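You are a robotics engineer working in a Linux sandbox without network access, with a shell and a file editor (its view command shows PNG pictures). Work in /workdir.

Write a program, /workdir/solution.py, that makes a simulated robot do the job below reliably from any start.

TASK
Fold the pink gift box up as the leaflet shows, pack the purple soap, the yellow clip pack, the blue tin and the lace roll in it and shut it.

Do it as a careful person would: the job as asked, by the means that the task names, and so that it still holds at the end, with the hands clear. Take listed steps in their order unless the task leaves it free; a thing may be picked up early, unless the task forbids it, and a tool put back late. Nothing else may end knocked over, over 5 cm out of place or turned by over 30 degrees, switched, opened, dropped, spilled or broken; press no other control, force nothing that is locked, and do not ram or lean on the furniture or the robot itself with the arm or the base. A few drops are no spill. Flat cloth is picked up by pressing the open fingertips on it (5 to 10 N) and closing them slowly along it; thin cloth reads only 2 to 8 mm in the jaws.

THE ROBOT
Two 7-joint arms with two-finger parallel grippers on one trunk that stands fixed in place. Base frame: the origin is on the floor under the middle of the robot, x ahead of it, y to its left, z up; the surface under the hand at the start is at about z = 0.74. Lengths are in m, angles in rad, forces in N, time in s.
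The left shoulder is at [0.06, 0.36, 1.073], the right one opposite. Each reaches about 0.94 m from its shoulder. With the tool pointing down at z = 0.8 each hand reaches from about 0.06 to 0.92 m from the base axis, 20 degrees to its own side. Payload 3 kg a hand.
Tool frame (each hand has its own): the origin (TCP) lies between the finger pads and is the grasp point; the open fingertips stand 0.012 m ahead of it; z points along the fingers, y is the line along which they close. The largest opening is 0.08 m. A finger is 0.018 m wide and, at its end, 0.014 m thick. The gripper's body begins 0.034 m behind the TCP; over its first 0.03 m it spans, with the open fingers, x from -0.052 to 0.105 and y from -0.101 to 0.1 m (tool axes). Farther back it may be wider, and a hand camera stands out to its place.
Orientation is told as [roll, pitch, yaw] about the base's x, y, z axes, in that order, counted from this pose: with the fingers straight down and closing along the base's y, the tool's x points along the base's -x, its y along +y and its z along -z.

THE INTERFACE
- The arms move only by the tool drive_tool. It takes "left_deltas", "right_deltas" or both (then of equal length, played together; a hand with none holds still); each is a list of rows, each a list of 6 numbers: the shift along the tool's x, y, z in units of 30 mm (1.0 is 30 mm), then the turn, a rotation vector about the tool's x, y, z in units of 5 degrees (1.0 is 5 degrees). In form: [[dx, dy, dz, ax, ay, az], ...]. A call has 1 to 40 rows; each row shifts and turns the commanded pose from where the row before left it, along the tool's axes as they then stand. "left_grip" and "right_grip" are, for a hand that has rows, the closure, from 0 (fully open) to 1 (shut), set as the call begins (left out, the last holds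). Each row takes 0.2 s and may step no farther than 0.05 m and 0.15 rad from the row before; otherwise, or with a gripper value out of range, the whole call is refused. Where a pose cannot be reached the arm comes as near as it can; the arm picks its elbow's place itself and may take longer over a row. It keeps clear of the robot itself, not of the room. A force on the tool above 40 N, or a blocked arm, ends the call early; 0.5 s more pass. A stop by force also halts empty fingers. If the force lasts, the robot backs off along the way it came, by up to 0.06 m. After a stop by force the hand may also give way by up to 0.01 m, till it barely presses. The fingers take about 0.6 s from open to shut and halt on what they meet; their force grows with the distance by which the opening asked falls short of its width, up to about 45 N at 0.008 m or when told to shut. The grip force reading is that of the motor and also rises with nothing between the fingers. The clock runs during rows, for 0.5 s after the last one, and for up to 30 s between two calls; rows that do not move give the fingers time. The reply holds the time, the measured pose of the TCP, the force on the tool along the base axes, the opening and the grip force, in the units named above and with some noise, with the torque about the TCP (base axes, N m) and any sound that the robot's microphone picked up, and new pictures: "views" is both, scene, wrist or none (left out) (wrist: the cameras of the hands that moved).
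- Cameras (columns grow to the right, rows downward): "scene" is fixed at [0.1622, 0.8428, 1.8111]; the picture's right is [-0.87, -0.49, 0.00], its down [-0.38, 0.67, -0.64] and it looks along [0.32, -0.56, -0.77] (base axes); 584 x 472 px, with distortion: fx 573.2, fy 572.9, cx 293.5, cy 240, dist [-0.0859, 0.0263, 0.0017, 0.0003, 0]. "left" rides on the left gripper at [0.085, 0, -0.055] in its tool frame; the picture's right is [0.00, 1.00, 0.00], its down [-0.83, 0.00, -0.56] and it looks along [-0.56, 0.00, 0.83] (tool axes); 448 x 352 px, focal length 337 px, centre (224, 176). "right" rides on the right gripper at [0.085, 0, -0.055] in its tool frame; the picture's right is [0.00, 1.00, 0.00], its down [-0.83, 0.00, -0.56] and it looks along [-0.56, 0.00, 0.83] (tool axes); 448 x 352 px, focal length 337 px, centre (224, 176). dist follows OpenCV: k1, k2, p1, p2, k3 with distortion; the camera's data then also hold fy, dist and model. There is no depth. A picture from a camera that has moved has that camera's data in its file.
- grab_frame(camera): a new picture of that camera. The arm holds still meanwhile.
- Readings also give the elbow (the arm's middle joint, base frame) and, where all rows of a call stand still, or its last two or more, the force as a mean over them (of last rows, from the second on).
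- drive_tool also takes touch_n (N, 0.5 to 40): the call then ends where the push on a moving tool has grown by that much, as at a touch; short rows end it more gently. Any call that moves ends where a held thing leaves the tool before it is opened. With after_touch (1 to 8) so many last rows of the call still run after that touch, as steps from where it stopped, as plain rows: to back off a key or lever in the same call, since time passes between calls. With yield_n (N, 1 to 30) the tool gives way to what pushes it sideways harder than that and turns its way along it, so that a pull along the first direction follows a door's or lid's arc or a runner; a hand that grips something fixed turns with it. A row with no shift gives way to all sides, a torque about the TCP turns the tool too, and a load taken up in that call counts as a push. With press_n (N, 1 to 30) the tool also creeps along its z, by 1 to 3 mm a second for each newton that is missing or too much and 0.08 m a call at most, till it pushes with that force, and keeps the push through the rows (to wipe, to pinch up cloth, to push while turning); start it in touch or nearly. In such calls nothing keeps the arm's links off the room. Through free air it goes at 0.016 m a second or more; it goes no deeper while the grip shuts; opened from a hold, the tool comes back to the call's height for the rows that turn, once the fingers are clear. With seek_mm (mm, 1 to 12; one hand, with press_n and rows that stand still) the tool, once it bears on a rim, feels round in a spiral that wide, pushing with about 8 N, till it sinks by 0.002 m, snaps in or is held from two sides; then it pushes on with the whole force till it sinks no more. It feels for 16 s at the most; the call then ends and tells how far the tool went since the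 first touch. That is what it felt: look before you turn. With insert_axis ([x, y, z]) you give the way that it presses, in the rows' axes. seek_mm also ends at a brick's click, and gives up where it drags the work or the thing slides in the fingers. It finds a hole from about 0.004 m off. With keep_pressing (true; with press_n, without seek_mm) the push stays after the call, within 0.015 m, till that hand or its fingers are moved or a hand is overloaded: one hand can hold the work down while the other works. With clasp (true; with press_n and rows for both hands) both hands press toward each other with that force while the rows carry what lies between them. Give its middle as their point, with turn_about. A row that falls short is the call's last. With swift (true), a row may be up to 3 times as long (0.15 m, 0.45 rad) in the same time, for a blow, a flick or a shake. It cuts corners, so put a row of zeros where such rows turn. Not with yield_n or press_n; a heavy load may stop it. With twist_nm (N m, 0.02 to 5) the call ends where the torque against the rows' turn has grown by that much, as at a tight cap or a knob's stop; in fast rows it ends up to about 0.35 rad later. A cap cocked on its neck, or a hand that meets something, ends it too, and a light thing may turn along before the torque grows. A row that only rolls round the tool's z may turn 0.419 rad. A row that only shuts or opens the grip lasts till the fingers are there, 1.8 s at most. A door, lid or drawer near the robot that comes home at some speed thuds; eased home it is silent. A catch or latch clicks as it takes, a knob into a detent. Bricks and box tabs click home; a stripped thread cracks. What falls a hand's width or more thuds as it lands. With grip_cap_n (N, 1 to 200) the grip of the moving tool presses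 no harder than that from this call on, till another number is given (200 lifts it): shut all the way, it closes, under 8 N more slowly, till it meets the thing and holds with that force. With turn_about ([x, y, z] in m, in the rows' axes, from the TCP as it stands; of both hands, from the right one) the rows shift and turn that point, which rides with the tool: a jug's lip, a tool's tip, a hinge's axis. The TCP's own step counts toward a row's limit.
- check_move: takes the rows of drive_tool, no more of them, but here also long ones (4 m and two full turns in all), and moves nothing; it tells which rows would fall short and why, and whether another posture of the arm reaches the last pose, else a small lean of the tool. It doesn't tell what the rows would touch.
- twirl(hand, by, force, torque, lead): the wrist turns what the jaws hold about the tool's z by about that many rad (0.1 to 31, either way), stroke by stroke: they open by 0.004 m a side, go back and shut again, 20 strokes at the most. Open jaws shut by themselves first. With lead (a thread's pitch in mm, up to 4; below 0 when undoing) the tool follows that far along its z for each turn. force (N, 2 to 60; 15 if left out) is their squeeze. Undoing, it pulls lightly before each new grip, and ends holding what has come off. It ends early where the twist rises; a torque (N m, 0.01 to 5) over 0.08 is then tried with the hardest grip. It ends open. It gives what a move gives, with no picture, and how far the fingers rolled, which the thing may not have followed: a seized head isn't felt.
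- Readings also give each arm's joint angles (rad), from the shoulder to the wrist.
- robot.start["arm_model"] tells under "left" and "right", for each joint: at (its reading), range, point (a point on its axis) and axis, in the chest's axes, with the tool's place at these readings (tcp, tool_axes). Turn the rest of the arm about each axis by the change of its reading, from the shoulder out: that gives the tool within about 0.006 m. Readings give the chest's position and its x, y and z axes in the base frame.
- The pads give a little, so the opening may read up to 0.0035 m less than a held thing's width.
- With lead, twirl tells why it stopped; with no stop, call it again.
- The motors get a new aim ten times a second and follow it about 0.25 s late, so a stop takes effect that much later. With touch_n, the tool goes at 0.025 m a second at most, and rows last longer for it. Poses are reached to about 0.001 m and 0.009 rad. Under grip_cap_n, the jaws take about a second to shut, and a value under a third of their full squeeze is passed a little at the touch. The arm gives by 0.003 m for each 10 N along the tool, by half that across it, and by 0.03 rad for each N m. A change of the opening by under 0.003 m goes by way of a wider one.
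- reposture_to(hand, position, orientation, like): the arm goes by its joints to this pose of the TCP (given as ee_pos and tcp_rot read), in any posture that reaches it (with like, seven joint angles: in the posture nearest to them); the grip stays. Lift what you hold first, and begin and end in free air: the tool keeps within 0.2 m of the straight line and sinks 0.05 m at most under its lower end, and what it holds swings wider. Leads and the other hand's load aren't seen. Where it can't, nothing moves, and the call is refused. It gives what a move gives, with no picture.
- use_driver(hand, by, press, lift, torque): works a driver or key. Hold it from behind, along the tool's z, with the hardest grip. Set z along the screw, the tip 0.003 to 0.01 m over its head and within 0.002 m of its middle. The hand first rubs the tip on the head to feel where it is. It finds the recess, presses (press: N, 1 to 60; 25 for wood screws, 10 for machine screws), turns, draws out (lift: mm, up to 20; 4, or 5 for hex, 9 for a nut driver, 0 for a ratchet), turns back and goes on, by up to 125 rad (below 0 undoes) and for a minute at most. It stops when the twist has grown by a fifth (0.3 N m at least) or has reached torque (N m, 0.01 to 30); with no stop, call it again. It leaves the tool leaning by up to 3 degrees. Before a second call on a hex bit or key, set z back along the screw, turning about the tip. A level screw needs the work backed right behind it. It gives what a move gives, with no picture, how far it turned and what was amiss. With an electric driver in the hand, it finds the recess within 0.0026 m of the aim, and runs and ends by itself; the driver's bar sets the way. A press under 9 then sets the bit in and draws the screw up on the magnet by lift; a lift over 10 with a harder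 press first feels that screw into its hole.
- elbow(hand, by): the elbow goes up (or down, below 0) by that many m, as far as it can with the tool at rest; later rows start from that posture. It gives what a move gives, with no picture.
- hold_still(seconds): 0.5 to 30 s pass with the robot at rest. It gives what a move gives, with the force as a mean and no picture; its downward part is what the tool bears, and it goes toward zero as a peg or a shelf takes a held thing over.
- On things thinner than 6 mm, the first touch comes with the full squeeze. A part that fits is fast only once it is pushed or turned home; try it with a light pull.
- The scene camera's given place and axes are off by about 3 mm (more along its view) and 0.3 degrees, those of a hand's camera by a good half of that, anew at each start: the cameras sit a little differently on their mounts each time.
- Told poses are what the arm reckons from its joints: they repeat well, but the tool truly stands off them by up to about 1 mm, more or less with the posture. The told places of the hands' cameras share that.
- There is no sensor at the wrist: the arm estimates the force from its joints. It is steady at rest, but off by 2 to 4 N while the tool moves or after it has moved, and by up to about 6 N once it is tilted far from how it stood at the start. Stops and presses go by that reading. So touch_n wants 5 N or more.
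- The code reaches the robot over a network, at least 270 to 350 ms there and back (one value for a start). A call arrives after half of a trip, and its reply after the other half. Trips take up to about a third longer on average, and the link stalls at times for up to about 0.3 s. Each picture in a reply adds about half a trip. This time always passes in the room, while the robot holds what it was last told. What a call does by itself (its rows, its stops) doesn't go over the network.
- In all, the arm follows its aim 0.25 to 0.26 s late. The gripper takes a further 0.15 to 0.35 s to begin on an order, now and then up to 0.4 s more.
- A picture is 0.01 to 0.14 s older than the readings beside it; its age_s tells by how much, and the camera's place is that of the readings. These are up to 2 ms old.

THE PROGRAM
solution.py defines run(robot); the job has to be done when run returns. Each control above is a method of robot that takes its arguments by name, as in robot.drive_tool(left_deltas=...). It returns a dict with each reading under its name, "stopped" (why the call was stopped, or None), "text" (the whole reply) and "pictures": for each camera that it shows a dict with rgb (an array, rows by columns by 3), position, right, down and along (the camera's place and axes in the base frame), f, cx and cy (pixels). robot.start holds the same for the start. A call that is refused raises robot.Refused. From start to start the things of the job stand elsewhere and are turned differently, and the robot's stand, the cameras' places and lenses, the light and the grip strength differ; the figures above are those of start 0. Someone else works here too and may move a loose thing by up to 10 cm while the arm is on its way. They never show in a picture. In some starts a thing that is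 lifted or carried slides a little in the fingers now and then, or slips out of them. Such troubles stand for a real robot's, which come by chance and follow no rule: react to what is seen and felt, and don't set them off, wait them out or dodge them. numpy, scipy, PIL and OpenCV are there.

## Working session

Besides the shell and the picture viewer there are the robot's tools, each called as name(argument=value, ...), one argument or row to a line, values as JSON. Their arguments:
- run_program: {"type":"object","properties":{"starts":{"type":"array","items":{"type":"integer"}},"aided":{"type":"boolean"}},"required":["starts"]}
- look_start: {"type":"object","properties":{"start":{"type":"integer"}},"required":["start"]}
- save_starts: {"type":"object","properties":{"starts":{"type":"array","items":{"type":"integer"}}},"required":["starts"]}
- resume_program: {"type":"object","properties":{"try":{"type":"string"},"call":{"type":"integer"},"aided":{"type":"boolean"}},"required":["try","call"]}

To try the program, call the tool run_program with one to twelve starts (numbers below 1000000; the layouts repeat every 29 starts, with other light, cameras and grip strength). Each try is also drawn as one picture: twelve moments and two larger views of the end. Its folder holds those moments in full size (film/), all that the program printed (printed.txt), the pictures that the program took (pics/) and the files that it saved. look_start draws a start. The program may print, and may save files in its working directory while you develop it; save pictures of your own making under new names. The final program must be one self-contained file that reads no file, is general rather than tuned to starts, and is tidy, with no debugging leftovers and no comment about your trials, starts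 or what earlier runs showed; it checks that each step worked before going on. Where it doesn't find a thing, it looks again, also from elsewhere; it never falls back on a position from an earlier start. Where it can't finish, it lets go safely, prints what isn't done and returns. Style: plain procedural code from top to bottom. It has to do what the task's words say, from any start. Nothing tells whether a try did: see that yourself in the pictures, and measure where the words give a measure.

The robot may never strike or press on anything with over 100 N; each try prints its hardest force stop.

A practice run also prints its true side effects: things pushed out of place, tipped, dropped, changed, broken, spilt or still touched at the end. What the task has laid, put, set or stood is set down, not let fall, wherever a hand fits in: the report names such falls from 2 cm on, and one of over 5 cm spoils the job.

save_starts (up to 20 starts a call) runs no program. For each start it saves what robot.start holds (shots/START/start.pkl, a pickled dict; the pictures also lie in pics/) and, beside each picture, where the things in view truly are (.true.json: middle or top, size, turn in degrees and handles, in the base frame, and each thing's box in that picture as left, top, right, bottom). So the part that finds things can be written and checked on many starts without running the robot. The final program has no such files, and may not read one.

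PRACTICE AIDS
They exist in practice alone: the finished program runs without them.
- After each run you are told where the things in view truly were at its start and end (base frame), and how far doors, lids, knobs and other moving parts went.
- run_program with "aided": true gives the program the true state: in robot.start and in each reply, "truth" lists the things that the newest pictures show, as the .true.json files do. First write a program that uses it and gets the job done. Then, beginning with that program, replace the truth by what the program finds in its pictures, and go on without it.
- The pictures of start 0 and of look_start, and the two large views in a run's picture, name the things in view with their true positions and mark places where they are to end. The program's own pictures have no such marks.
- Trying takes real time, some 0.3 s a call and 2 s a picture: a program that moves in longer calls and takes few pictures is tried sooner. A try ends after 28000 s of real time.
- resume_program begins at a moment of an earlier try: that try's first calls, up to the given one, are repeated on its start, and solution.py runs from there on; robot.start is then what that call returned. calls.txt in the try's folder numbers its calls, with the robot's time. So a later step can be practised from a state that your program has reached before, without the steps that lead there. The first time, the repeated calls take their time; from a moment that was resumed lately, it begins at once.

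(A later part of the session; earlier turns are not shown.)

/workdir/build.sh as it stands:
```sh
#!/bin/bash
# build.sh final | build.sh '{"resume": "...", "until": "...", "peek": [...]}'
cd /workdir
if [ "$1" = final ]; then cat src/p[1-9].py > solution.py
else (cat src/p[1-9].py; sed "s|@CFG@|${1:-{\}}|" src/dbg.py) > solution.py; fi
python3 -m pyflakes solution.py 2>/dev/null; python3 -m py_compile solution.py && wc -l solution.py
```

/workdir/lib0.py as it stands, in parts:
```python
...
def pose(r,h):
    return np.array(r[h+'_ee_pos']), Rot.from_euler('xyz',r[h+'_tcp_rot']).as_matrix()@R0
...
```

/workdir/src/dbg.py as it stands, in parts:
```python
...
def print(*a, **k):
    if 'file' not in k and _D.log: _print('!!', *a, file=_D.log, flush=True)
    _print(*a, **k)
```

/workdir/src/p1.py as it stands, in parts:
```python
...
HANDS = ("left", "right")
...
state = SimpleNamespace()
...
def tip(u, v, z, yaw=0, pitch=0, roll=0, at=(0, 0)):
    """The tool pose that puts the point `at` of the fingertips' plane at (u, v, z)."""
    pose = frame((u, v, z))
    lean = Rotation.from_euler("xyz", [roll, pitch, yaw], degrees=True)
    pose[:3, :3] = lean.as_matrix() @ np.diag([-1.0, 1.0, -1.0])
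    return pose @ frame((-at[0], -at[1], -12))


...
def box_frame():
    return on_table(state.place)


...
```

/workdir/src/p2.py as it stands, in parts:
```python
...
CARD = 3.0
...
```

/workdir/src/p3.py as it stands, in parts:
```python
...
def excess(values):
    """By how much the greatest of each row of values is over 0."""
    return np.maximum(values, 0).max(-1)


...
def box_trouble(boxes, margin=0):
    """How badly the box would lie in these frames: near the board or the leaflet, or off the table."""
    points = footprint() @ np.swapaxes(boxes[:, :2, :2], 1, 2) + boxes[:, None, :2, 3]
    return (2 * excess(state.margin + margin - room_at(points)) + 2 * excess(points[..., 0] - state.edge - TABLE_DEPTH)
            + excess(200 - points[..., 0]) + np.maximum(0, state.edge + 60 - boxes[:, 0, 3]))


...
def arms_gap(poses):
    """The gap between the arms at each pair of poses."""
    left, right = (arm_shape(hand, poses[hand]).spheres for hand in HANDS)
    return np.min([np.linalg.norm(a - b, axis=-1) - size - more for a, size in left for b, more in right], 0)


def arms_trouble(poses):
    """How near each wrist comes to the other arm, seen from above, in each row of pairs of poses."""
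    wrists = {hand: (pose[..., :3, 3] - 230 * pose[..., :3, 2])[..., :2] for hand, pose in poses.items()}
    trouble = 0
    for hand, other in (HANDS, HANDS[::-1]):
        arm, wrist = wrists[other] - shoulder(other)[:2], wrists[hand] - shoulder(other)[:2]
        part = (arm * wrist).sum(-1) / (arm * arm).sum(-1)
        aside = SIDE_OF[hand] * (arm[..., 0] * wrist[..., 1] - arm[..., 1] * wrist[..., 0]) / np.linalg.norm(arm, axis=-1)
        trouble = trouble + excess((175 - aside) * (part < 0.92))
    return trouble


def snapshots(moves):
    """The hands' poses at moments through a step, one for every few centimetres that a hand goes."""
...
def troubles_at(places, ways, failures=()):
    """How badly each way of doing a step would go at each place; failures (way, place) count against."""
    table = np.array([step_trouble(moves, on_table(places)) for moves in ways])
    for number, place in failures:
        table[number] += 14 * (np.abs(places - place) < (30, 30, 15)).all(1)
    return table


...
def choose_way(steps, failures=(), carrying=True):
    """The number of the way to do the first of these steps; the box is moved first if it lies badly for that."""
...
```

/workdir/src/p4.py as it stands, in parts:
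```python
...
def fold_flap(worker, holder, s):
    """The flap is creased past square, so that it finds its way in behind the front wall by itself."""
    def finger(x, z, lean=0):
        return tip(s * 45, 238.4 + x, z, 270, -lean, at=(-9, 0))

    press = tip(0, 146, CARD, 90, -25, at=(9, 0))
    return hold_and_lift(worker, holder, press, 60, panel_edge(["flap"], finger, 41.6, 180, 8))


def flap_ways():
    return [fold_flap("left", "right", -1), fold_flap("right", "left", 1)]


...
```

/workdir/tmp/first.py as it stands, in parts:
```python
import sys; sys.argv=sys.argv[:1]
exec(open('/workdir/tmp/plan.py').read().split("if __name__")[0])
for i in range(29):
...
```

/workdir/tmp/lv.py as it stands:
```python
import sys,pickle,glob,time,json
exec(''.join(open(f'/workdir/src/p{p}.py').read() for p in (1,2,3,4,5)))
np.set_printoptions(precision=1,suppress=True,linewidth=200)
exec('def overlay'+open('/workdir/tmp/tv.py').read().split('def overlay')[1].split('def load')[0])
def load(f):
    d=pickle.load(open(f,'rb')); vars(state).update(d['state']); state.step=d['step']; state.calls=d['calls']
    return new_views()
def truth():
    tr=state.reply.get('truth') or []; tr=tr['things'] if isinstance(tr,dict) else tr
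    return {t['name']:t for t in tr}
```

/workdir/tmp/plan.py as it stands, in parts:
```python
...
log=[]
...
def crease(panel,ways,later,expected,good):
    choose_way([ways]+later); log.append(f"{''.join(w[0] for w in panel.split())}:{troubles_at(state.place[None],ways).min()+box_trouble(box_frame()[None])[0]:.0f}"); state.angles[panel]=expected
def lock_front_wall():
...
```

View /workdir/tmp/m1.png

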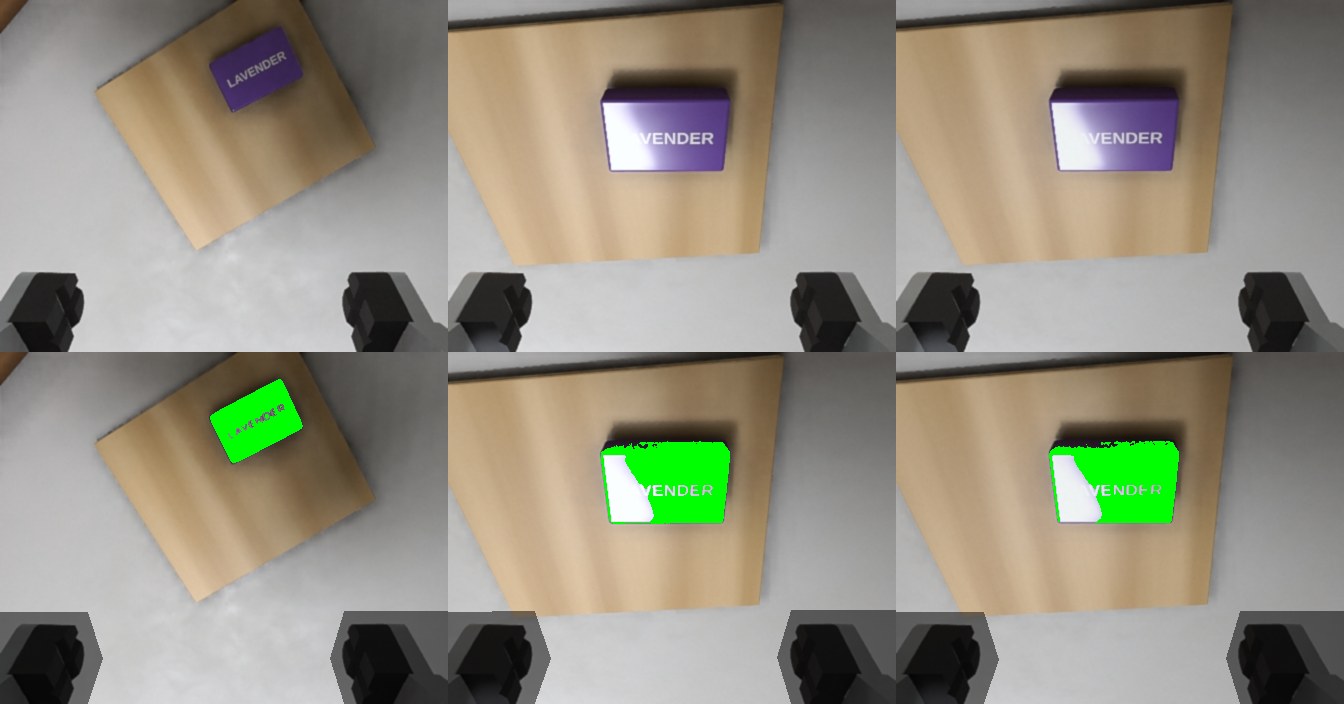

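```bash
cd /workdir && cat > tmp/t1.py <<'E'
exec(open('/workdir/tmp/lv.py').read())
P=[]
for run in sorted(glob.glob('runs/080_*'))+sorted(glob.glob('runs/077_*')):
  for f in sorted(glob.glob(run+'/v*.pkl')):
    d=pickle.load(open(f,'rb'))
    if d['step']!='flap': continue
    vars(state).update(d['state']); B=box_frame()
    for k,m in enumerate(flap_ways()):
        if all(np.abs(B@m[0].paths[h][0]-state.aim[h]).max()<0.5 for h in HANDS):
            sh=snapshots(m); Q={h:B@np.array([x[h] for x in sh]) for h in HANDS}; g=arms_gap(Q)
            print(run[5:],k,state.place.round(),state.edge,g.round())
            P.append((state.place.copy(),k))
pickle.dump(P,open('tmp/flapP.pkl','wb'))
E
python3 tmp/t1.py; grep -n -A22 "^flap" runs/080_start24/log.txt | cut -c1-220
```

```text
080_start10 0 [463.  60. -60.] 298.0 [29. 56. 61. 14. 14. 23. 83. 53. 51. 91. 84. 52.]
080_start11 1 [ 316.  114. -130.] 252.0 [135. 149. 154. 103. 115. 112. 143. 110. 109. 147. 152. 137.]
080_start13 0 [468.  41. -60.] 350.0 [30. 57. 62. 15. 15. 24. 83. 54. 52. 91. 85. 53.]
080_start16 0 [477.  40. -60.] 298.0 [30. 57. 62. 15. 15. 24. 83. 54. 52. 91. 85. 53.]
080_start18 0 [465.  58. -60.] 300.0 [29. 56. 61. 14. 14. 23. 83. 53. 51. 91. 84. 52.]
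080_start19 0 [476. 140. -50.] 246.0 [29. 56. 61. 14. 14. 23. 83. 53. 51. 90. 84. 52.]
080_start21 0 [481. -22. -50.] 348.0 [42. 67. 72. 32. 30. 39. 91. 64. 62. 98. 93. 62.]
080_start24 0 [470. 139. -50.] 350.0 [28. 56. 61. 14. 14. 22. 83. 53. 51. 90. 84. 52.]
080_start24 0 [472. 140. -50.] 350.0 [28. 56. 61. 14. 14. 22. 83. 53. 51. 90. 84. 52.]
080_start25 0 [394.  81. -50.] 300.0 [33. 59. 64. 20. 20. 28. 85. 56. 54. 92. 87. 55.]
080_start27 0 [395. 101. -50.] 300.0 [31. 58. 63. 18. 17. 26. 84. 54. 53. 91. 85. 53.]
080_start28 1 [306. 140. -90.] 248.0 [ 94. 120. 124.  76.  80.  84. 128.  99.  96. 133. 138. 107.]
080_start28 1 [306. 140. -90.] 248.0 [ 93. 120. 124.  76.  79.  84. 128.  98.  96. 133. 138. 107.]
080_start6 0 [480. 142. -50.] 252.0 [28. 56. 61. 14. 14. 22. 83. 53. 51. 90. 84. 52.]
077_start0 0 [465.  59. -60.] 298.0 [29. 56. 61. 14. 14. 23. 83. 53. 51. 91. 84. 52.]
077_start14 0 [397. 100. -50.] 302.0 [31. 58. 63. 18. 17. 26. 84. 54. 53. 91. 85. 53.]
077_start2 0 [477.  40. -60.] 298.0 [29. 57. 62. 15. 15. 24. 83. 54. 52. 91. 85. 53.]
077_start20 1 [303. 139. -90.] 246.0 [ 94. 120. 124.  77.  80.  84. 128.  99.  97. 133. 138. 107.]
077_start22 0 [470.  40. -60.] 400.0 [30. 57. 62. 15. 15. 24. 83. 54. 52. 91. 85. 53.]
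077_start23 0 [467.  -0. -50.] 350.0 [39. 65. 70. 29. 28. 36. 89. 62. 60. 96. 91. 60.]
077_start3 0 [477. 141. -50.] 248.0 [28. 56. 61. 14. 14. 23. 83. 53. 51. 90. 84. 52.]
077_start7 1 [ 469.  280. -130.] 398.0 [137. 149. 154. 103. 115. 112. 143. 110. 109. 147. 152. 137.]
077_start9 0 [420. 100. -60.] 348.0 [28. 55. 61. 12. 13. 21. 82. 52. 50. 90. 84. 51.]
190:flap (call 189, real 709)
191-190 CHECK 1.5s 15 every row is in reach
192-  carry [470. 140. -50.]
193-193 t=533 l[-93.9  -0.1  90.1] F[ 0 -3  0] o40 r[ 335.4 -110.9  259.9] F[1 0 1] o80
194-194 t=535 l[-91.8  -0.2  28.2] F[-2 -1  1] o40
195-195 t=538 l[-92.2  -0.2  28.2] F[-2 -1  1] o3/32
196-196 t=544 l[-187.3  -84.5   28.2] F[-2 -3  4] o3/31
197-197 t=546 l[-91.3  -0.1  27.1] F[-2 -1  1] o30
198-198 t=547 l[-93.3  -0.1  79.2] F[-1  0  1] o30
199-199 t=553 l[-129.9  215.3  219.6] F[-2 -2 -1] o80 r[130.2  -2.5 219.4] F[ 0 -1  2] o80
200-  look v25 c199 t=553 at[470,139,-50] mm=0.000 err[0.4,-0.2,-0.2] LF=-0/0
201-200 CHECK 0.7s 15 every row is in reach
202-203 t=561 l[-44.9 305.1  74.8] F[-1  0  1] o3 r[  0.1 154.4  78.7] F[1 1 1] o60
203-204 t=563 r[  0.1 153.9  13.9] F[1 0 2] o60
204-205 t=566 r[ -0.1 154.8   6.7] F[ 3 -3 14] o60
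205-206 t=568 r[ -0.2 156.1   6.5] F[ 2 -5 19] o60
206-207 t=569 r[ -0.3 156.4   6.4] F[ 1 -8 24] o60
207-208 t=571 r[ -0.3 156.5   6.4] F[ 1 -6 24] o60
208-209 t=573 l[-44.6 267.5  11.2] F[ 1 -1  0] o3 STOP stopped in row 5 (right hand): the force on the tool passed its limit at 40 N (the readings are from after the stop) (hand on the other arm); the commanded pose is n
209-!! flap: stopped in row 5 (right hand): the force on the tool passed its limit at 40 N (the readings are from after the stop) (hand on the other arm); the commanded pose is now the measured one
210-210 t=576 l[-45.  267.7 189.8] F[-1 -2  1] o3 r[  1.  137.  189.7] F[1 2 2] o60
211-211 t=582 l[-130.9  215.2  220.2] F[-1 -2  0] o80 r[129.9  -1.8 219.6] F[0 0 1] o80
212-  look v27 c211 t=582 at[472,140,-50] mm=0.000 err[0.2,-0.5,-0.1] LF=-1/0
```

```bash
cd /workdir && python3 - <<'E'
import re
s=open('src/p3.py').read()
s=s.replace('''    """How near each wrist comes to the other arm, seen from above, in each row of pairs of poses."""
    wrists = {hand: (pose[..., :3, 3] - 230 * pose[..., :3, 2])[..., :2] for hand, pose in poses.items()}
    trouble = 0
''','''    """How near the arms come to touching or crossing, in each row of pairs of poses."""
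    wrists = {hand: (pose[..., :3, 3] - 230 * pose[..., :3, 2])[..., :2] for hand, pose in poses.items()}
    trouble = 1.5 * excess(28 - arms_gap(poses))
''')
open('src/p3.py','w').write(s)
s=open('tmp/plan.py').read()
s=s.replace('''    choose_way([ways]+later); log.append(f"{''.join(w[0] for w in panel.split())}:{troubles_at(state.place[None],ways).min()+box_trouble(box_frame()[None])[0]:.0f}"); state.angles[panel]=expected''',
'''    k=choose_way([ways]+later); sh=snapshots(ways[k]); g=arms_gap({h:box_frame()@np.array([x[h] for x in sh]) for h in HANDS}).min() if len(sh[0])==2 else 99
    log.append(f"{''.join(w[0] for w in panel.split())}:{troubles_at(state.place[None],ways).min()+box_trouble(box_frame()[None])[0]:.0f}"+(f"(g{g:.0f})" if g<35 else '')+(f"w{k}" if panel=='flap' else '')); state.angles[panel]=expected''')
open('tmp/plan.py','w').write(s)
E
(python3 tmp/plan.py $(seq 0 14) > tmp/pa.txt &  python3 tmp/plan.py $(seq 15 28) > tmp/pb.txt; wait); cat tmp/pa.txt tmp/pb.txt
```

```text
0 300 rs:-3 [204,80,-60] ls:-8 rfe:-5 rbe:-5 lfe:-3 lbe:-7 fw:-5 [132,20,-50] rw:-3 lw:-3 f:0(g26)w0 [180,140,-50] bw:-5 p:0 r0/0 l1/0 r-1/0 r6/0 [216,100,-70] s:-0 4s
1 300 ls:-6 rs:-3 [204,40,-60] rfe:-6 rbe:-5 lfe:-3 lbe:-7 fw:-6 [180,-20,-50] rw:-1 lw:-2 f:-1(g30)w0 [180,140,-50] bw:-5 p:0 r68/0 r-2/0 r-0/0 r-0/0 [216,100,-70] s:-0 5s
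2 300 rs:22 [216,40,-70] ls:-8 rfe:-5 rbe:-5 lfe:-3 lbe:-6 fw:-3 [180,-20,-50] rw:-1 lw:-2 f:-1(g30)w0 [180,140,-50] bw:-5 p:0 r-1/0 r-0/0 r0/0 r-2/0 [216,100,-70] s:-0 5s
3 250 ls:-6 rs:-3 [240,80,-50] rfe:-6 rbe:1 lfe:12 lbe:-7 fw:-6 [60,0,-90] rw:-7 lw:-7 [240,0,-50] f:1(g27)w0 [228,140,-50] bw:-5 p:0 r-4/0 r-3/0 r-4/0 r-3/0 [252,100,-70] s:13 5s
4 250 ls:-5 rs:-4 rfe:-3(g32) rbe:-2 [228,60,-60] lfe:-2 lbe:-5 [240,60,-50] fw:-6 [60,80,-90] rw:-6 lw:-6 f:5w1 [228,140,-50] bw:-5 p:0 l1/0 r-2/0 r-1/0 l0/0 [252,100,-70] s:13 4s
5 400 ls:-4 [120,60,-80] rs:-7 rfe:-4 rbe:-6 lfe:-4 lbe:-6 fw:-4 rw:1 lw:1 [144,-20,-50] f:1(g28)w0 bw:10 [108,100,-70] p:0 r-1/0 r1/0 r0/0 r-1/0 s:-1 4s
6 250 rs:-9 ls:-7 rfe:-9 [240,80,-50] rbe:1 lfe:12 lbe:-7 fw:-6 [60,0,-90] rw:-7 lw:-7 [240,0,-50] f:1(g27)w0 [228,140,-50] bw:-5 p:0 r-5/0 l1/0 r-6/0 r-5/0 [252,100,-70] s:13 6s
7 400 ls:-4 [144,180,-80] rs:-6 rfe:-2 [156,160,-90] rbe:-4 lfe:-3 lbe:-4 fw:3 [72,280,-130] rw:-1 lw:-0 f:-2w1 [72,160,-50] bw:-4 p:0 l-0/0 r-1/0 r-0/0 l0/0 [108,120,-70] s:2(g32) 5s
8 250 rs:-7 [156,180,-90] ls:-9 rfe:-0 [192,260,-120] rbe:-6 [204,140,-50] lfe:14 lbe:1 [240,160,-50] fw:-5 [60,200,-90] rw:-6 lw:-5 [144,280,-130] f:-5w1 [228,160,-50] bw:-4 [96,120,-50] p:-2 l-2/0 l0/0 r-2/0 r-4/0 [276,160,-60] s:20 5s
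9 350 rs:12 ls:12 rfe:-4 [192,120,-90] rbe:-5 lfe:-3 lbe:-5 fw:-3 rw:11 [72,100,-60] lw:-3 [60,240,-130] f:-4w1 [132,140,-50] bw:-4 [192,160,-60] p:1 r-2/0 l-1/0 r-4/0 l-1/0 s:12 4s
10 300 ls:-7 rs:-6 rfe:-4 [216,80,-70] rbe:-5 lfe:-3 lbe:-6 fw:-3 [96,20,-50] rw:-4 lw:-5 f:-2(g27)w0 [180,140,-50] bw:-5 p:0 r-4/0 l-0/0 r-5/0 r-3/0 [216,100,-70] s:-0 4s
11 300 rs:-5 [216,40,-70] ls:-8 rfe:-5 rbe:-5 lfe:-3 lbe:-6 fw:-3 [180,-20,-50] rw:-1 lw:-2 f:-1(g30)w0 [180,140,-50] bw:-5 p:0 r-6/0 r-5/0 r-5/0 l1/0 [216,100,-70] s:-0 6s
12 250 rs:-10 ls:-8 rfe:-6 [240,100,-50] rbe:10 lfe:14 lbe:-7 fw:-6 [60,160,-120] rw:-7 lw:-7 [72,-40,-50] f:-7w0 [228,140,-50] bw:-5 p:0 l0/0 r-2/0 r-0/0 l0/0 [252,100,-70] s:13 4s
13 350 rs:-4 [168,60,-70] ls:-7 rfe:-5 rbe:-5 lfe:-3 lbe:-6 fw:-5 [84,20,-50] rw:-3 lw:-3 f:0(g26)w0 [228,60,-60] bw:-1 [156,100,-70] p:-0 r-1/0 r-3/0 r-1/0 r-3/0 s:0 5s
14 300 ls:-5 [156,140,-50] rs:-7 rfe:-7 [216,240,-100] rbe:-4 lfe:4 lbe:-4(g28) [192,140,-50] fw:-6 [108,80,-50] rw:-3 lw:-4 f:10(g19)w0 [180,140,-50] bw:-5 [216,200,-60] p:5 l0/0 r0/0 r4/0 l1/0 [240,140,-60] s:5 5s
15 350 ls:15 [144,180,-70] rs:-7 rfe:-4 [72,300,-120] rbe:-6 [168,220,-90] lfe:-4 lbe:-4 [144,140,-50] fw:-6 [60,80,-50] rw:-3 lw:-4 f:10(g19)w0 [132,140,-50] bw:-4 [168,180,-60] p:1 l1/0 l-1/0 l1/0 l0/0 [192,140,-60] s:3 5s
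16 300 ls:-5 [216,80,-70] rs:-7 rfe:-5 rbe:-5 lfe:-3 lbe:-6 fw:-3 [180,40,-60] rw:1 lw:4 [228,20,-50] f:7(g24)w0 bw:7 [216,100,-70] p:0 r-2/0 r-4/0 r-4/0 r-2/0 s:-0 5s
17 350 ls:-1 [180,100,-90] rs:-7 rfe:-3 rbe:-5 lfe:-4 lbe:-5 fw:-4 rw:1 lw:1 [144,60,-50] f:11(g20)w0 bw:12 [156,100,-70] p:-0 r-3/0 r-3/0 r-2/0 r-4/0 s:0 3s
18 300 rs:-4 ls:-3 rfe:-2 rbe:-1 lfe:-2 lbe:0 [192,80,-50] fw:-6 [120,20,-50] rw:-3 lw:-4 f:-1(g26)w0 [180,140,-50] bw:-5 p:0 r-4/0 r-2/0 l0/0 r-2/0 [216,100,-70] s:-0 3s
19 250 ls:-10 rs:-9 rfe:-8 [240,80,-50] rbe:1 lfe:12 lbe:-7 fw:-6 [60,20,-90] rw:-7 lw:-7 [240,0,-50] f:1(g27)w0 [228,140,-50] bw:-5 p:0 r-6/0 r-4/0 r-5/0 r-5/0 [252,100,-70] s:13 5s
20 250 ls:-5 rs:-1 [240,140,-50] rfe:-6 [192,200,-120] rbe:-7 [216,100,-60] lfe:-4 lbe:-8 [240,140,-50] fw:-6 [60,140,-90] rw:-6 lw:-6 f:-4w1 [228,140,-50] bw:-5 p:0 r-5/0 l-1/0 l-2/0 r-4/0 [252,100,-70] s:13 6s
21 350 ls:-4 rs:-1 [156,40,-60] rfe:-6 rbe:-5 lfe:-3 lbe:-7 fw:-6 [120,0,-50] rw:-2 lw:-2 f:-1(g27)w0 [228,60,-60] bw:-1 p:0 r-5/0 r-3/0 r-3/0 r-5/0 [168,100,-70] s:-0 5s
22 400 ls:-3 [132,80,-90] rs:-7 rfe:-3 rbe:-5 lfe:-4 lbe:-5 fw:-4 rw:1 lw:1 [96,60,-50] f:12(g20)w0 bw:12 [108,100,-70] p:0 r-3/0 r-1/0 r-3/0 r-2/0 s:-1 4s
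23 350 ls:-3 rs:-3 rfe:-1 rbe:-0 lfe:12 lbe:1 [144,40,-50] fw:-6 [120,0,-50] rw:-2 lw:-2 f:-1(g27)w0 [228,60,-60] bw:-1 p:0 r-3/0 r-4/0 r-5/0 r-3/0 [168,100,-70] s:-0 4s
24 350 ls:-1 [180,40,-90] rs:-7 rfe:-4 rbe:-6 lfe:-4 lbe:-5 fw:-4 rw:1 lw:1 [216,-20,-50] f:3(g27)w0 bw:3 [156,100,-70] p:-0 r-2/0 r1/0 r-1/0 r-0/0 s:0 4s
25 300 rs:-6 [228,120,-90] ls:-1 rfe:3 rbe:4 lfe:2 lbe:6 fw:10 [96,80,-50] rw:-4 lw:-4 f:10(g19)w0 [180,140,-50] bw:-5 [228,180,-60] p:1 l0/0 l-1/0 r-4/0 l-1/0 [216,120,-70] s:2(g32) 4s
26 300 rs:-1 [228,120,-90] ls:-1 rfe:3 rbe:4 lfe:2 lbe:1 fw:10 [96,100,-50] rw:-4 lw:-4 f:13(g17)w0 [180,140,-50] bw:-5 p:5 r-4/0 l-1/0 r-5/0 l0/0 [216,100,-70] s:-0 4s
27 300 rs:-6 ls:-6 rfe:-2 [228,140,-90] rbe:6 lfe:2 lbe:1 [192,160,-50] fw:-5 [96,100,-50] rw:-4 lw:-4 f:13(g17)w0 [180,140,-50] bw:-5 [216,160,-70] p:1 l-1/0 l0/0 l1/0 l-1/0 [216,100,-70] s:-0 4s
28 250 rs:1 ls:2 rfe:6 [156,240,-130] rbe:-7 [228,100,-60] lfe:-2 lbe:-5 [240,120,-50] fw:-6 [60,140,-90] rw:-6 lw:-6 f:-4w1 [228,140,-50] bw:-5 p:0 r-1/0 l-1/0 l1/0 l0/0 [252,100,-70] s:13 5s
```

```bash
cd /workdir && python3 - <<'E'
s=open('src/p3.py').read()
s=s.replace("trouble = 1.5 * excess(28 - arms_gap(poses))","trouble = 2.5 * excess(28 - arms_gap(poses))")
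open('src/p3.py','w').write(s)
s=open('src/p4.py').read()
s=s.replace("tip(s * 45, 238.4 + x","tip(s * 50, 238.4 + x").replace("press = tip(0, 146, CARD, 90, -25, at=(9, 0))","press = tip(0, 144, CARD, 90, -26.5, at=(9, 0))")
open('src/p4.py','w').write(s)
E
(python3 tmp/plan.py $(seq 0 14) > tmp/pa.txt &  python3 tmp/plan.py $(seq 15 28) > tmp/pb.txt; wait); cat tmp/pa.txt tmp/pb.txt | sed 's/.* fw:/fw:/; s/ p:.*//'; grep -n -A24 "^flap" runs/080_start28/log.txt | cut -c1-170
```

```text
fw:-5 [132,60,-50] rw:-3 lw:-3 f:-2(g29)w0 [180,140,-50] bw:-5
fw:-6 [180,-20,-50] rw:-1 lw:-2 f:-2w0 [180,140,-50] bw:-5
fw:-3 [180,-20,-50] rw:-1 lw:-2 f:-2w0 [180,140,-50] bw:-5
fw:-6 [60,0,-90] rw:-7 lw:-7 f:13w1 [228,140,-50] bw:-5
fw:-6 [60,80,-90] rw:-6 lw:-6 f:-3w1 [228,140,-50] bw:-5
fw:-4 rw:1 lw:1 [144,40,-50] f:1(g29)w0 bw:-3
fw:-6 [60,0,-90] rw:-7 lw:-7 f:13w1 [228,140,-50] bw:-5
fw:3 [60,300,-130] rw:-1 lw:-1(g35) f:-3w1 [72,160,-50] bw:-4
fw:-5 [60,200,-90] rw:-6 lw:-5 [72,40,-50] f:-6(g34)w0 [228,160,-50] bw:-4 [96,120,-50]
fw:-3 rw:11 [72,100,-60] lw:-3 [240,60,-50] f:6(g27)w0 bw:-2 [192,160,-60]
fw:-3 [132,60,-50] rw:-3 lw:-3 f:-2(g29)w0 [180,140,-50] bw:-5
fw:-3 [180,-20,-50] rw:-1 lw:-2 f:-2w0 [180,140,-50] bw:-5
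fw:-6 [60,160,-120] rw:-7 lw:-7 [228,80,-50] f:4(g26)w0 bw:13 [276,160,-60]
fw:-5 [84,60,-50] rw:-3 lw:-3 f:-2(g29)w0 [228,60,-60] bw:-1 [156,100,-70]
fw:-6 [108,80,-50] rw:-3 lw:-4 f:0(g27)w0 [180,140,-50] bw:-5 [216,200,-60]
fw:-6 [60,80,-50] rw:-3 lw:-4 f:0(g27)w0 [132,140,-50] bw:-4 [168,180,-60]
fw:-3 [180,40,-60] rw:1 lw:4 f:13(g23)w0 [180,140,-50] bw:-5
fw:-4 rw:1 lw:1 [228,40,-50] f:2(g29)w0 bw:-1 [156,100,-70]
fw:-6 [132,60,-50] rw:-3 lw:-3 f:-2(g29)w0 [180,140,-50] bw:-5
fw:-6 [60,20,-90] rw:-7 lw:-7 f:9w1 [228,140,-50] bw:-5
fw:-6 [60,140,-90] rw:-6 lw:-6 f:2w1 [228,140,-50] bw:-5
fw:-6 [120,0,-50] rw:-2 lw:-2 f:-2w0 [228,60,-60] bw:-1
fw:-4 rw:1 lw:1 [120,60,-50] f:2(g27)w0 bw:2 [108,100,-70]
fw:-6 [120,0,-50] rw:-2 lw:-2 f:-2w0 [228,60,-60] bw:-1
fw:-4 rw:1 lw:1 [192,40,-50] f:1(g29)w0 bw:-3
fw:10 [96,80,-50] rw:-4 lw:-4 f:-1(g27)w0 [180,140,-50] bw:-5 [228,180,-60]
fw:10 [96,100,-50] rw:-4 lw:-4 f:5(g25)w0 [180,140,-50] bw:-5
fw:-5 [96,100,-50] rw:-4 lw:-4 f:5(g25)w0 [180,140,-50] bw:-5 [216,160,-70]
fw:-6 [60,140,-90] rw:-6 lw:-6 f:2w1 [228,140,-50] bw:-5
290:flap (call 290, real 993)
291-291 CHECK 1.1s 15 every row is in reach
292-294 t=783 l[  0.5 153.9  78.7] F[ 0  2 -1] o60 q3=130 r[ 45.1 305.   75.2] F[-1  3  1] o4
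293-295 t=785 l[  0.  154.5  13.4] F[ 1  1 -1] o60 q3=132 q5=119
294-296 t=788 l[  0.3 153.7   6.7] F[ 0  1 20] o60 q3=132 q5=120
295-297 t=790 l[  0.3 153.7   6.5] F[ 0 -7 27] o60 q3=132 q5=120
296-298 t=792 r[ 44.9 266.4   7.6] F[-2  2  2] o4
297-299 t=794 r[ 45.2 266.4   3.2] F[-2  1  3] o4
298-300 t=796 r[ 44.9 292.7  10.7] F[-1  2  1] o4
299-301 t=799 r[ 45.  282.9   3.8] F[0 4 1] o4
300-302 t=801 r[ 44.9 279.2   3.8] F[-2  4  0] o4
301-303 t=803 r[ 44.7 276.2   3.4] F[-1  3  0] o4
302-304 t=804 r[ 43.7 272.5   3.2] F[-2  5  1] o4
303-305 t=806 r[ 43.9 269.9   4.1] F[-2  4  1] o4
304-306 t=809 r[ 43.1 262.8  26.7] F[-1  4  0] o4
305-307 t=812 l[  0.3 154.1   6.5] F[ 0 -7 26] o60 q3=132 q5=120 r[ 43.3 263.   26.6] F[-1  3  0] o4
306-308 t=814 r[ 44.8 293.9   4.1] F[-3  4  1] o4
307-309 t=822 r[ 45.4 199.9   9.4] F[-2  3  0] o4
308-310 t=831 l[  0.4 154.4   6.7] F[ 1 -4 26] o60 q3=132 q5=120 r[ 45.6 199.9   9.4] F[0 3 0] o4
309-311 t=834 r[ 44.8 259.5  75. ] F[-3  2  0] o4
310-312 t=836 l[  0.1 156.   76.2] F[ 1  0 -2] o60 q3=131
311-313 t=842 l[-169.9   93.1  219.8] F[ 0  0 -2] o80 r[170.1  94.8 222.1] F[-2  4  1] o80
312-  look v37 c313 t=842 at[306,140,-90] mm=0.000 err[0.4,1.1,-0.0] LF=-0
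313-314 CHECK 0.7s 15 every row is in reach
314-317 t=852 l[  0.6 154.4  79. ] F[ 0  0 -2] o60 q3=130 r[ 44.8 305.3  75. ] F[-1  2  1] o4
```

```bash
cd /workdir && grep -n -A48 "^flap" runs/080_start28/log.txt | tail -n 25 | cut -c1-150; echo; grep -A22 "^flap" runs/077_start20/log.txt | cut -c1-150; echo; grep -A30 "^flap" runs/080_start11/log.txt | cut -c1-150
```

```text
314-317 t=852 l[  0.6 154.4  79. ] F[ 0  0 -2] o60 q3=130 r[ 44.8 305.3  75. ] F[-1  2  1] o4
315-318 t=854 l[  0.3 154.1  13.8] F[ 1  1 -1] o60 q3=132 q5=119
316-319 t=857 l[ -0.2 154.    6.6] F[ 1  0 21] o60 q3=132 q5=120
317-320 t=858 l[ -0.2 154.1   6.5] F[-1 -6 28] o60 q3=132 q5=120
318-321 t=861 r[ 45.1 267.    6.8] F[-2  4  4] o4
319-322 t=863 r[ 45.4 267.1   3. ] F[-2  2  8] o3
320-323 t=864 r[ 45.8 292.8   7.8] F[-1  2  1] o4
321-324 t=868 r[ 46.1 287.6   2.7] F[-2 13  2] o4
322-325 t=871 r[ 45.3 276.1  24.2] F[-1  2  1] o4
323-326 t=874 l[ -0.1 154.2   6.5] F[-1 -6 28] o60 q3=132 q5=120 r[ 45.2 276.2  24.3] F[0 3 0] o4
324-327 t=876 r[ 45.1 294.5   2.6] F[-1  3  2] o4
325-328 t=884 r[ 45.  201.6  10.5] F[-2  7  7] o4
326-329 t=893 l[ -0.1 154.3   6.5] F[ 0 -5 27] o60 q3=132 q5=120 r[ 45.  201.7  10.5] F[-3  7  6] o4
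327-330 t=896 r[ 45.5 259.3  73.3] F[-2  2  0] o4
328-331 t=897 l[  1.  155.7  76.7] F[ 1  0 -4] o60 q3=131
329-332 t=903 l[-169.5   92.9  220. ] F[ 0  0 -1] o80 r[169.6  94.3 220. ] F[0 2 0] o80
330-  look v39 c332 t=903 at[307,140,-90] mm=0.000 err[0.7,0.2,-0.2] LF=103
331-back wall (call 332, real 1095)
332-333 CHECK 0.8s 13 every row is in reach
333-  carry [476. 160. -50.]
334-336 t=912 l[93.9 -0.3 89.9] F[1 1 1] o40 r[359.5 144.3 259.7] F[1 2 0] o80
335-337 t=914 l[92.6 -0.2 27.6] F[ 1  0 -1] o40 q3=113
336-338 t=916 l[92.4 -0.1 27.8] F[1 0 0] o3 q3=113/24
337-339 t=922 l[ 50.3 229.1  27.7] F[0 1 0] o3 q3=114/24
338-340 t=924 l[92.5  0.2 27.7] F[ 0  1 -1] o30 q3=114

flap (call 220, real 662)
221 CHECK 0.7s 15 every row is in reach
224 t=612 l[  0.3 154.   79. ] F[ 0 -1  1] o60 q3=126 r[ 45.  304.8  74.8] F[ 0  0 -1] o5
225 t=614 l[  0.2 154.3  13.4] F[ 1 -1  1] o60 q3=139
226 t=617 l[  0.7 154.2   7. ] F[-3 -3 24] o60 q3=140
227 t=618 l[  0.7 154.2   6.9] F[-1 -4 26] o60 q3=140
228 t=620 r[ 44.7 266.4   7. ] F[ 1 -2  2] o5
229 t=622 r[ 44.8 266.7   3.4] F[ 1 -2  6] o5
230 t=624 r[ 45.  292.4   8.8] F[-1 -3  0] o5
231 t=627 r[ 46.2 288.3   3.6] F[-1  9 -1] o5
232 t=629 r[ 46.6 287.6   3.4] F[-1 12 -1] o5
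233 t=632 r[ 44.9 274.4  23.7] F[ 1 -1 -1] o5
234 t=635 l[  0.8 153.4   6.9] F[ 0 -7 27] o60 q3=140 r[ 45.1 274.7  24. ] F[ 0  0 -1] o5
235 t=637 r[ 45.1 294.2   3. ] F[-1  0  0] o5
236 t=644 r[ 44.8 202.8  10.6] F[0 6 7] o5
237 t=653 l[  0.9 153.5   6.9] F[ 0 -5 26] o60 q3=140 r[ 44.9 202.7  10.6] F[0 5 7] o5
238 t=656 r[ 46.1 259.3  73.5] F[1 0 0] o5
239 t=658 l[ -1.  154.3  78. ] F[ 0 -2  0] o60 q3=126
240 t=664 l[-169.8   96.8  219.6] F[ 1 -1 -1] o80 r[170.5  97.9 219.8] F[ 1 -1 -1] o80
  look v33 c240 t=664 at[303,139,-91] mm=0.000 err[-0.4,-0.6,0.4] LF=103
back wall (call 240, real 718)
241 CHECK 1.3s 13 left hand would fall short: row 9, 10, 11 (row 9: the arm would meet the other arm; short by 0.019 m and 0.157 rad; another posture 
242 CHECK 0.8s 13 left hand would fall short: row 10, 11 (row 10: the arm would meet the other arm; short by 0.021 m and 0.175 rad; another posture of

flap (call 196, real 743)
197 CHECK 2.3s 15 every row is in reach
200 t=586 l[ -0.4 154.   78.7] F[-1 -2  1] o60 r[ 45.5 305.2  75.2] F[0 2 0] o4
201 t=588 l[ -0.7 153.9  13.4] F[-2 -2  2] o60
202 t=591 l[ -0.6 154.    6.6] F[-3 -6 22] o60
203 t=592 l[ -0.6 154.1   6.7] F[-3 -5 26] o60
204 t=594 r[ 44.8 266.9   6.9] F[ 0  2 -1] o4
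205 t=596 r[ 45.1 266.8   3. ] F[2 2 6] o4
206 t=598 r[ 45.5 292.9   7.4] F[-1  1 -1] o4
207 t=602 r[ 45.2 287.6   2. ] F[-1 11 -1] o4
208 t=603 r[ 45.2 287.5   1.9] F[ 2 13  0] o4
209 t=607 r[ 44.7 275.8  23.7] F[ 1  2 -1] o4
210 t=610 l[ -0.5 153.8   6.7] F[-2 -5 26] o60 r[ 44.6 275.8  23.7] F[ 0  2 -1] o4
211 t=612 r[ 44.7 294.1   2.5] F[-1  3 -1] o4
212 t=620 r[ 45.1 202.6  10.4] F[3 8 8] o4
213 t=629 l[ -0.5 153.7   6.6] F[-2 -5 26] o60 r[ 45.  202.6  10.4] F[3 8 8] o4
214 t=632 r[ 45.4 259.4  73. ] F[ 0  2 -2] o4
215 t=633 l[ -1.1 153.3  77.1] F[ 0 -1  1] o60
216 t=638 l[-142.7  -10.4  220.3] F[ 1 -2  1] o80 r[118.7 208.9 220.1] F[ 0  2 -2] o80
  look v27 c216 t=638 at[316,115,-130] mm=0.000 err[0.1,-0.4,-0.0] LF=103/103
back wall (call 216, real 827)
217 CHECK 4.1s 13 every row is in reach
  carry [480. 140. -50.]
220 t=646 l[-92.3   0.3  90.1] F[-1 -1  2] o40 r[231.7 369.4 260.2] F[-1  1  0] o80
221 t=649 l[-91.9   0.1  28.1] F[ 0 -1  1] o40
222 t=651 l[-91.8  -0.1  28.1] F[ 0 -1  1] o3/31
223 t=658 l[-140.3   18.5   28. ] F[ 0 -1  2] o3/31
224 t=659 l[-92.1  -0.7  28. ] F[-1  0  2] o30
225 t=661 l[-92.4  -1.1  79.2] F[ 0 -1  1] o30
226 t=667 l[-130.3  193.2  219.8] F[-2  0  2] o80 r[130.1 -24.9 219.7] F[3 0 0] o80
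  look v29 c226 t=667 at[480,140,-50] mm=0.000 err[1.0,-0.2,0.2] BW=-0 RFE=85/90
```

```bash
cd /workdir && ./build.sh '{}' && cp -r src old/src_084
```

```text
1879 solution.py
```

run_program(
  starts=[30,32,33,34,36,37,38,41,43,44,45,55],
  aided=true,
)

```text
start 30: the program ran to its end; ended at 1095 s after 361 calls; force stops 0; side effects: none; picture: runs/084_start30/film.png
truly, at the start (base frame, m): pink gift box middle [0.549, 0.064, 0.741], turned -19.0 degrees; purple soap middle [0.709, -0.2, 0.757], turned -38.0 degrees; pink gift box inside top [0.55, 0.065, 0.743], turned -19.0 degrees; yellow clip pack middle [0.776, -0.252, 0.756], turned -38.0 degrees; blue tin middle [0.72, -0.323, 0.757], turned -38.0 degrees; lace roll middle [0.653, -0.272, 0.757], turned -38.0 degrees; pink gift box back wall middle [0.579, 0.15, 0.741], turned to -0.0 degrees (shut 90.0, open 0.0); pink gift box left side middle [0.439, 0.102, 0.741], turned to 0.0 degrees (shut 90.0, open 0.0); pink gift box left back ear middle [0.469, 0.188, 0.741], turned to 0.0 degrees (shut 90.0, open 0.0); pink gift box front wall middle [0.519, -0.023, 0.741], turned to -0.0 degrees (shut 90.0, open 0.0); pink gift box right side middle [0.659, 0.025, 0.741], turned to 0.0 degrees (shut 90.0, open 0.0); pink gift box lid middle [0.607, 0.231, 0.741], turned to -0.0 degrees (shut 90.0, open 0.0); pink gift box right back ear middle [0.688, 0.111, 0.741], turned to 0.0 degrees (shut 90.0, open 0.0); pink gift box wall top middle [0.51, -0.049, 0.741], turned to -0.0 degrees (shut 90.0, open 0.0); pink gift box left front ear middle [0.409, 0.015, 0.741], turned to -0.0 degrees (shut 90.0, open 0.0); pink gift box left lid wing middle [0.509, 0.268, 0.741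], turned to 0.0 degrees (shut 90.0, open 0.0)
truly, at the end (base frame, m): pink gift box middle [0.474, 0.093, 0.741], turned -72.0 degrees; pink gift box left lid wing middle [0.449, 0.177, 0.771], turned to 87.8 degrees (shut 90.0, open 0.0); pink gift box right lid wing middle [0.504, 0.011, 0.771], turned to 87.9 degrees (shut 90.0, open 0.0); pink gift box left side middle [0.445, 0.18, 0.766], turned to 89.5 degrees (shut 90.0, open 0.0); pink gift box right side middle [0.503, 0.006, 0.766], turned to 90.1 degrees (shut 90.0, open 0.0); pink gift box left back ear middle [0.514, 0.174, 0.766], turned to 89.6 degrees (shut 90.0, open 0.0); pink gift box right front ear middle [0.433, 0.014, 0.766], turned to 89.6 degrees (shut 90.0, open 0.0); pink gift box wall top middle [0.414, 0.073, 0.791], turned to 82.2 degrees (shut 90.0, open 0.0); pink gift box lid middle [0.479, 0.095, 0.789], turned to 91.9 degrees (shut 90.0, open 0.0); pink gift box lid flap middle [0.425, 0.076, 0.768], turned to 100.5 degrees (shut 90.0, open 0.0); pink gift box inner wall middle [0.417, 0.074, 0.767], turned to 96.9 degrees (shut 90.0, open 0.0); pink gift box back wall middle [0.537, 0.114, 0.766], turned to 89.4 degrees (shut 90.0, open 0.0); pink gift box front wall middle [0.411, 0.072, 0.766], turned to 89.5 degrees (shut 90.0, open 0.0); board of goods middle [0.716, -0.26, 0.744], turned -38.0 degrees
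truly, parts that move: pink gift box back wall turns from 90 (shut) to 0 (open) degrees: -0 at the start, -1.5 to 90.5 on the way, 89.4 at the end; pink gift box left side turns from 90 (shut) to 0 (open) degrees: 0 at the start, 0 to 134.9 on the way, 89.5 at the end; pink gift box left back ear turns from 90 (shut) to 0 (open) degrees: 0 at the start, -1.3 to 150.1 on the way, 89.6 at the end; pink gift box front wall turns from 90 (shut) to 0 (open) degrees: -0 at the start, -0.1 to 90.5 on the way, 89.5 at the end; pink gift box right side turns from 90 (shut) to 0 (open) degrees: 0 at the start, 0 to 135.9 on the way, 90.1 at the end; pink gift box lid turns from 90 (shut) to 0 (open) degrees: -0 at the start, -0 to 91.9 on the way, 91.9 at the end; pink gift box right back ear turns from 90 (shut) to 0 (open) degrees: 0 at the start, -2.8 to 150.3 on the way, 89.6 at the end; pink gift box wall top turns from 90 (shut) to 0 (open) degrees: -0 at the start, -0 to 98.3 on the way, 82.2 at the end
The box is folded, packed and shut.

start 32: the program ran to its end; ended at 1166 s after 397 calls; force stops 0; side effects: none; picture: runs/084_start32/film.png
truly, at the start (base frame, m): pink gift box middle [0.552, 0.088, 0.741], turned 32.0 degrees; purple soap middle [0.6, -0.355, 0.757], turned -176.0 degrees; pink gift box inside top [0.551, 0.089, 0.743], turned 32.0 degrees; yellow clip pack middle [0.516, -0.36, 0.756], turned -176.0 degrees; blue tin middle [0.51, -0.27, 0.757], turned -176.0 degrees; lace roll middle [0.594, -0.264, 0.757], turned -176.0 degrees; pink gift box right side middle [0.65, 0.149, 0.741], turned to 0.0 degrees (shut 90.0, open 0.0); pink gift box back wall middle [0.504, 0.166, 0.741], turned to -0.0 degrees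 (shut 90.0, open 0.0); pink gift box front wall middle [0.6, 0.01, 0.741], turned to -0.0 degrees (shut 90.0, open 0.0); pink gift box wall top middle [0.615, -0.013, 0.741], turned to -0.0 degrees (shut 90.0, open 0.0); pink gift box right back ear middle [0.602, 0.226, 0.741], turned to 0.0 degrees (shut 90.0, open 0.0); pink gift box right front ear middle [0.699, 0.071, 0.741], turned to -0.0 degrees (shut 90.0, open 0.0); pink gift box left side middle [0.453, 0.027, 0.741], turned to 0.0 degrees (shut 90.0, open 0.0); pink gift box inner wall middle [0.629, -0.037, 0.741], turned to -0.0 degrees (shut 90.0, open 0.0); board of goods middle [0.555, -0.315, 0.744], turned -176.0 degrees; pink gift box left back ear middle [0.405, 0.104, 0.741], turned to 0.0 degrees (shut 90.0, open 0.0)
truly, at the end (base frame, m): pink gift box middle [0.459, 0.087, 0.741], turned -71.0 degrees; pink gift box left lid wing middle [0.434, 0.171, 0.77], turned to 87.8 degrees (shut 90.0, open 0.0); pink gift box left side middle [0.429, 0.174, 0.766], turned to 89.4 degrees (shut 90.0, open 0.0); pink gift box right lid wing middle [0.491, 0.005, 0.77], turned to 87.8 degrees (shut 90.0, open 0.0); pink gift box right side middle [0.489, 0.0, 0.766], turned to 89.7 degrees (shut 90.0, open 0.0); pink gift box left back ear middle [0.498, 0.168, 0.766], turned to 89.6 degrees (shut 90.0, open 0.0); pink gift box right front ear middle [0.42, 0.007, 0.766], turned to 89.6 degrees (shut 90.0, open 0.0); pink gift box wall top middle [0.399, 0.066, 0.791], turned to 80.5 degrees (shut 90.0, open 0.0); pink gift box lid middle [0.464, 0.089, 0.789], turned to 92.5 degrees (shut 90.0, open 0.0); pink gift box back wall middle [0.522, 0.109, 0.766], turned to 89.3 degrees (shut 90.0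, open 0.0); pink gift box inner wall middle [0.403, 0.067, 0.767], turned to 98.5 degrees (shut 90.0, open 0.0); pink gift box lid flap middle [0.411, 0.07, 0.767], turned to 100.6 degrees (shut 90.0, open 0.0); pink gift box front wall middle [0.396, 0.065, 0.766], turned to 89.5 degrees (shut 90.0, open 0.0); board of goods middle [0.555, -0.315, 0.744], turned -176.0 degrees
truly, parts that move: pink gift box right side turns from 90 (shut) to 0 (open) degrees: 0 at the start, 0 to 136.5 on the way, 89.7 at the end; pink gift box back wall turns from 90 (shut) to 0 (open) degrees: -0 at the start, -1.8 to 90.5 on the way, 89.3 at the end; pink gift box front wall turns from 90 (shut) to 0 (open) degrees: -0 at the start, -0 to 90.6 on the way, 89.5 at the end; pink gift box wall top turns from 90 (shut) to 0 (open) degrees: -0 at the start, -0 to 98.4 on the way, 80.5 at the end; pink gift box right back ear turns from 90 (shut) to 0 (open) degrees: 0 at the start, -4 to 149.5 on the way, 89.5 at the end; pink gift box right front ear turns from 90 (shut) to 0 (open) degrees: -0 at the start, -4 to 152.8 on the way, 89.6 at the end; pink gift box left side turns from 90 (shut) to 0 (open) degrees: 0 at the start, 0 to 134 on the way, 89.4 at the end; pink gift box inner wall turns from 90 (shut) to 0 (open) degrees: -0 at the start, -0 to 100 on the way, 98.5 at the end
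The box is folded, packed and shut.

start 33: the program ran to its end; ended at 1171 s after 381 calls; force stops 0; side effects: none; picture: runs/084_start33/film.png
truly, at the start (base frame, m): pink gift box middle [0.569, 0.196, 0.741], turned 85.0 degrees; purple soap middle [0.542, -0.148, 0.757], turned 39.0 degrees; pink gift box inside top [0.568, 0.196, 0.743], turned 85.0 degrees; yellow clip pack middle [0.608, -0.095, 0.756], turned 39.0 degrees; blue tin middle [0.665, -0.166, 0.757], turned 39.0 degrees; lace roll middle [0.6, -0.219, 0.757], turned 39.0 degrees; pink gift box front wall middle [0.66, 0.187, 0.741], turned to -0.0 degrees (shut 90.0, open 0.0); pink gift box wall top middle [0.688, 0.185, 0.741], turned to -0.0 degrees (shut 90.0, open 0.0); pink gift box inner wall middle [0.715, 0.182, 0.741], turned to -0.0 degrees (shut 90.0, open 0.0); box leaflet middle [0.867, 0.135, 0.873], turned -94.0 degrees; pink gift box right front ear middle [0.672, 0.303, 0.741], turned to -0.0 degrees (shut 90.0, open 0.0); pink gift box left front ear middle [0.65, 0.072, 0.741], turned to -0.0 degrees (shut 90.0, open 0.0); pink gift box right side middle [0.58, 0.312, 0.741], turned to 0.0 degrees (shut 90.0, open 0.0); pink gift box left side middle [0.558, 0.081, 0.741], turned to 0.0 degrees (shut 90.0, open 0.0); pink gift box back wall middle [0.478, 0.205, 0.741], turned to -0.0 degrees (shut 90.0, open 0.0); board of goods middle [0.602, -0.155, 0.744], turned 39.0 degrees
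truly, at the end (base frame, m): pink gift box middle [0.462, 0.079, 0.741], turned -70.0 degrees; pink gift box left lid wing middle [0.435, 0.163, 0.77], turned to 88.0 degrees (shut 90.0, open 0.0); pink gift box right lid wing middle [0.494, -0.002, 0.77], turned to 87.8 degrees (shut 90.0, open 0.0); pink gift box left side middle [0.431, 0.165, 0.766], turned to 90.8 degrees (shut 90.0, open 0.0); pink gift box right side middle [0.493, -0.007, 0.766], turned to 89.7 degrees (shut 90.0, open 0.0); pink gift box left back ear middle [0.5, 0.16, 0.766], turned to 90.0 degrees (shut 90.0, open 0.0); pink gift box right front ear middle [0.423, -0.001, 0.766], turned to 89.6 degrees (shut 90.0, open 0.0); pink gift box wall top middle [0.402, 0.058, 0.791], turned to 82.5 degrees (shut 90.0, open 0.0); pink gift box lid middle [0.467, 0.081, 0.789], turned to 92.2 degrees (shut 90.0, open 0.0); pink gift box inner wall middle [0.406, 0.059, 0.767], turned to 96.5 degrees (shut 90.0, open 0.0); pink gift box lid flap middle [0.413, 0.062, 0.767], turned to 100.4 degrees (shut 90.0, open 0.0); pink gift box back wall middle [0.525, 0.102, 0.766], turned to 89.5 degrees (shut 90.0, open 0.0); pink gift box front wall middle [0.399, 0.057, 0.766], turned to 89.5 degrees (shut 90.0, open 0.0); board of goods middle [0.602, -0.155, 0.744], turned 39.0 degrees; box leaflet middle [0.867, 0.135, 0.873], turned -94.0 degrees
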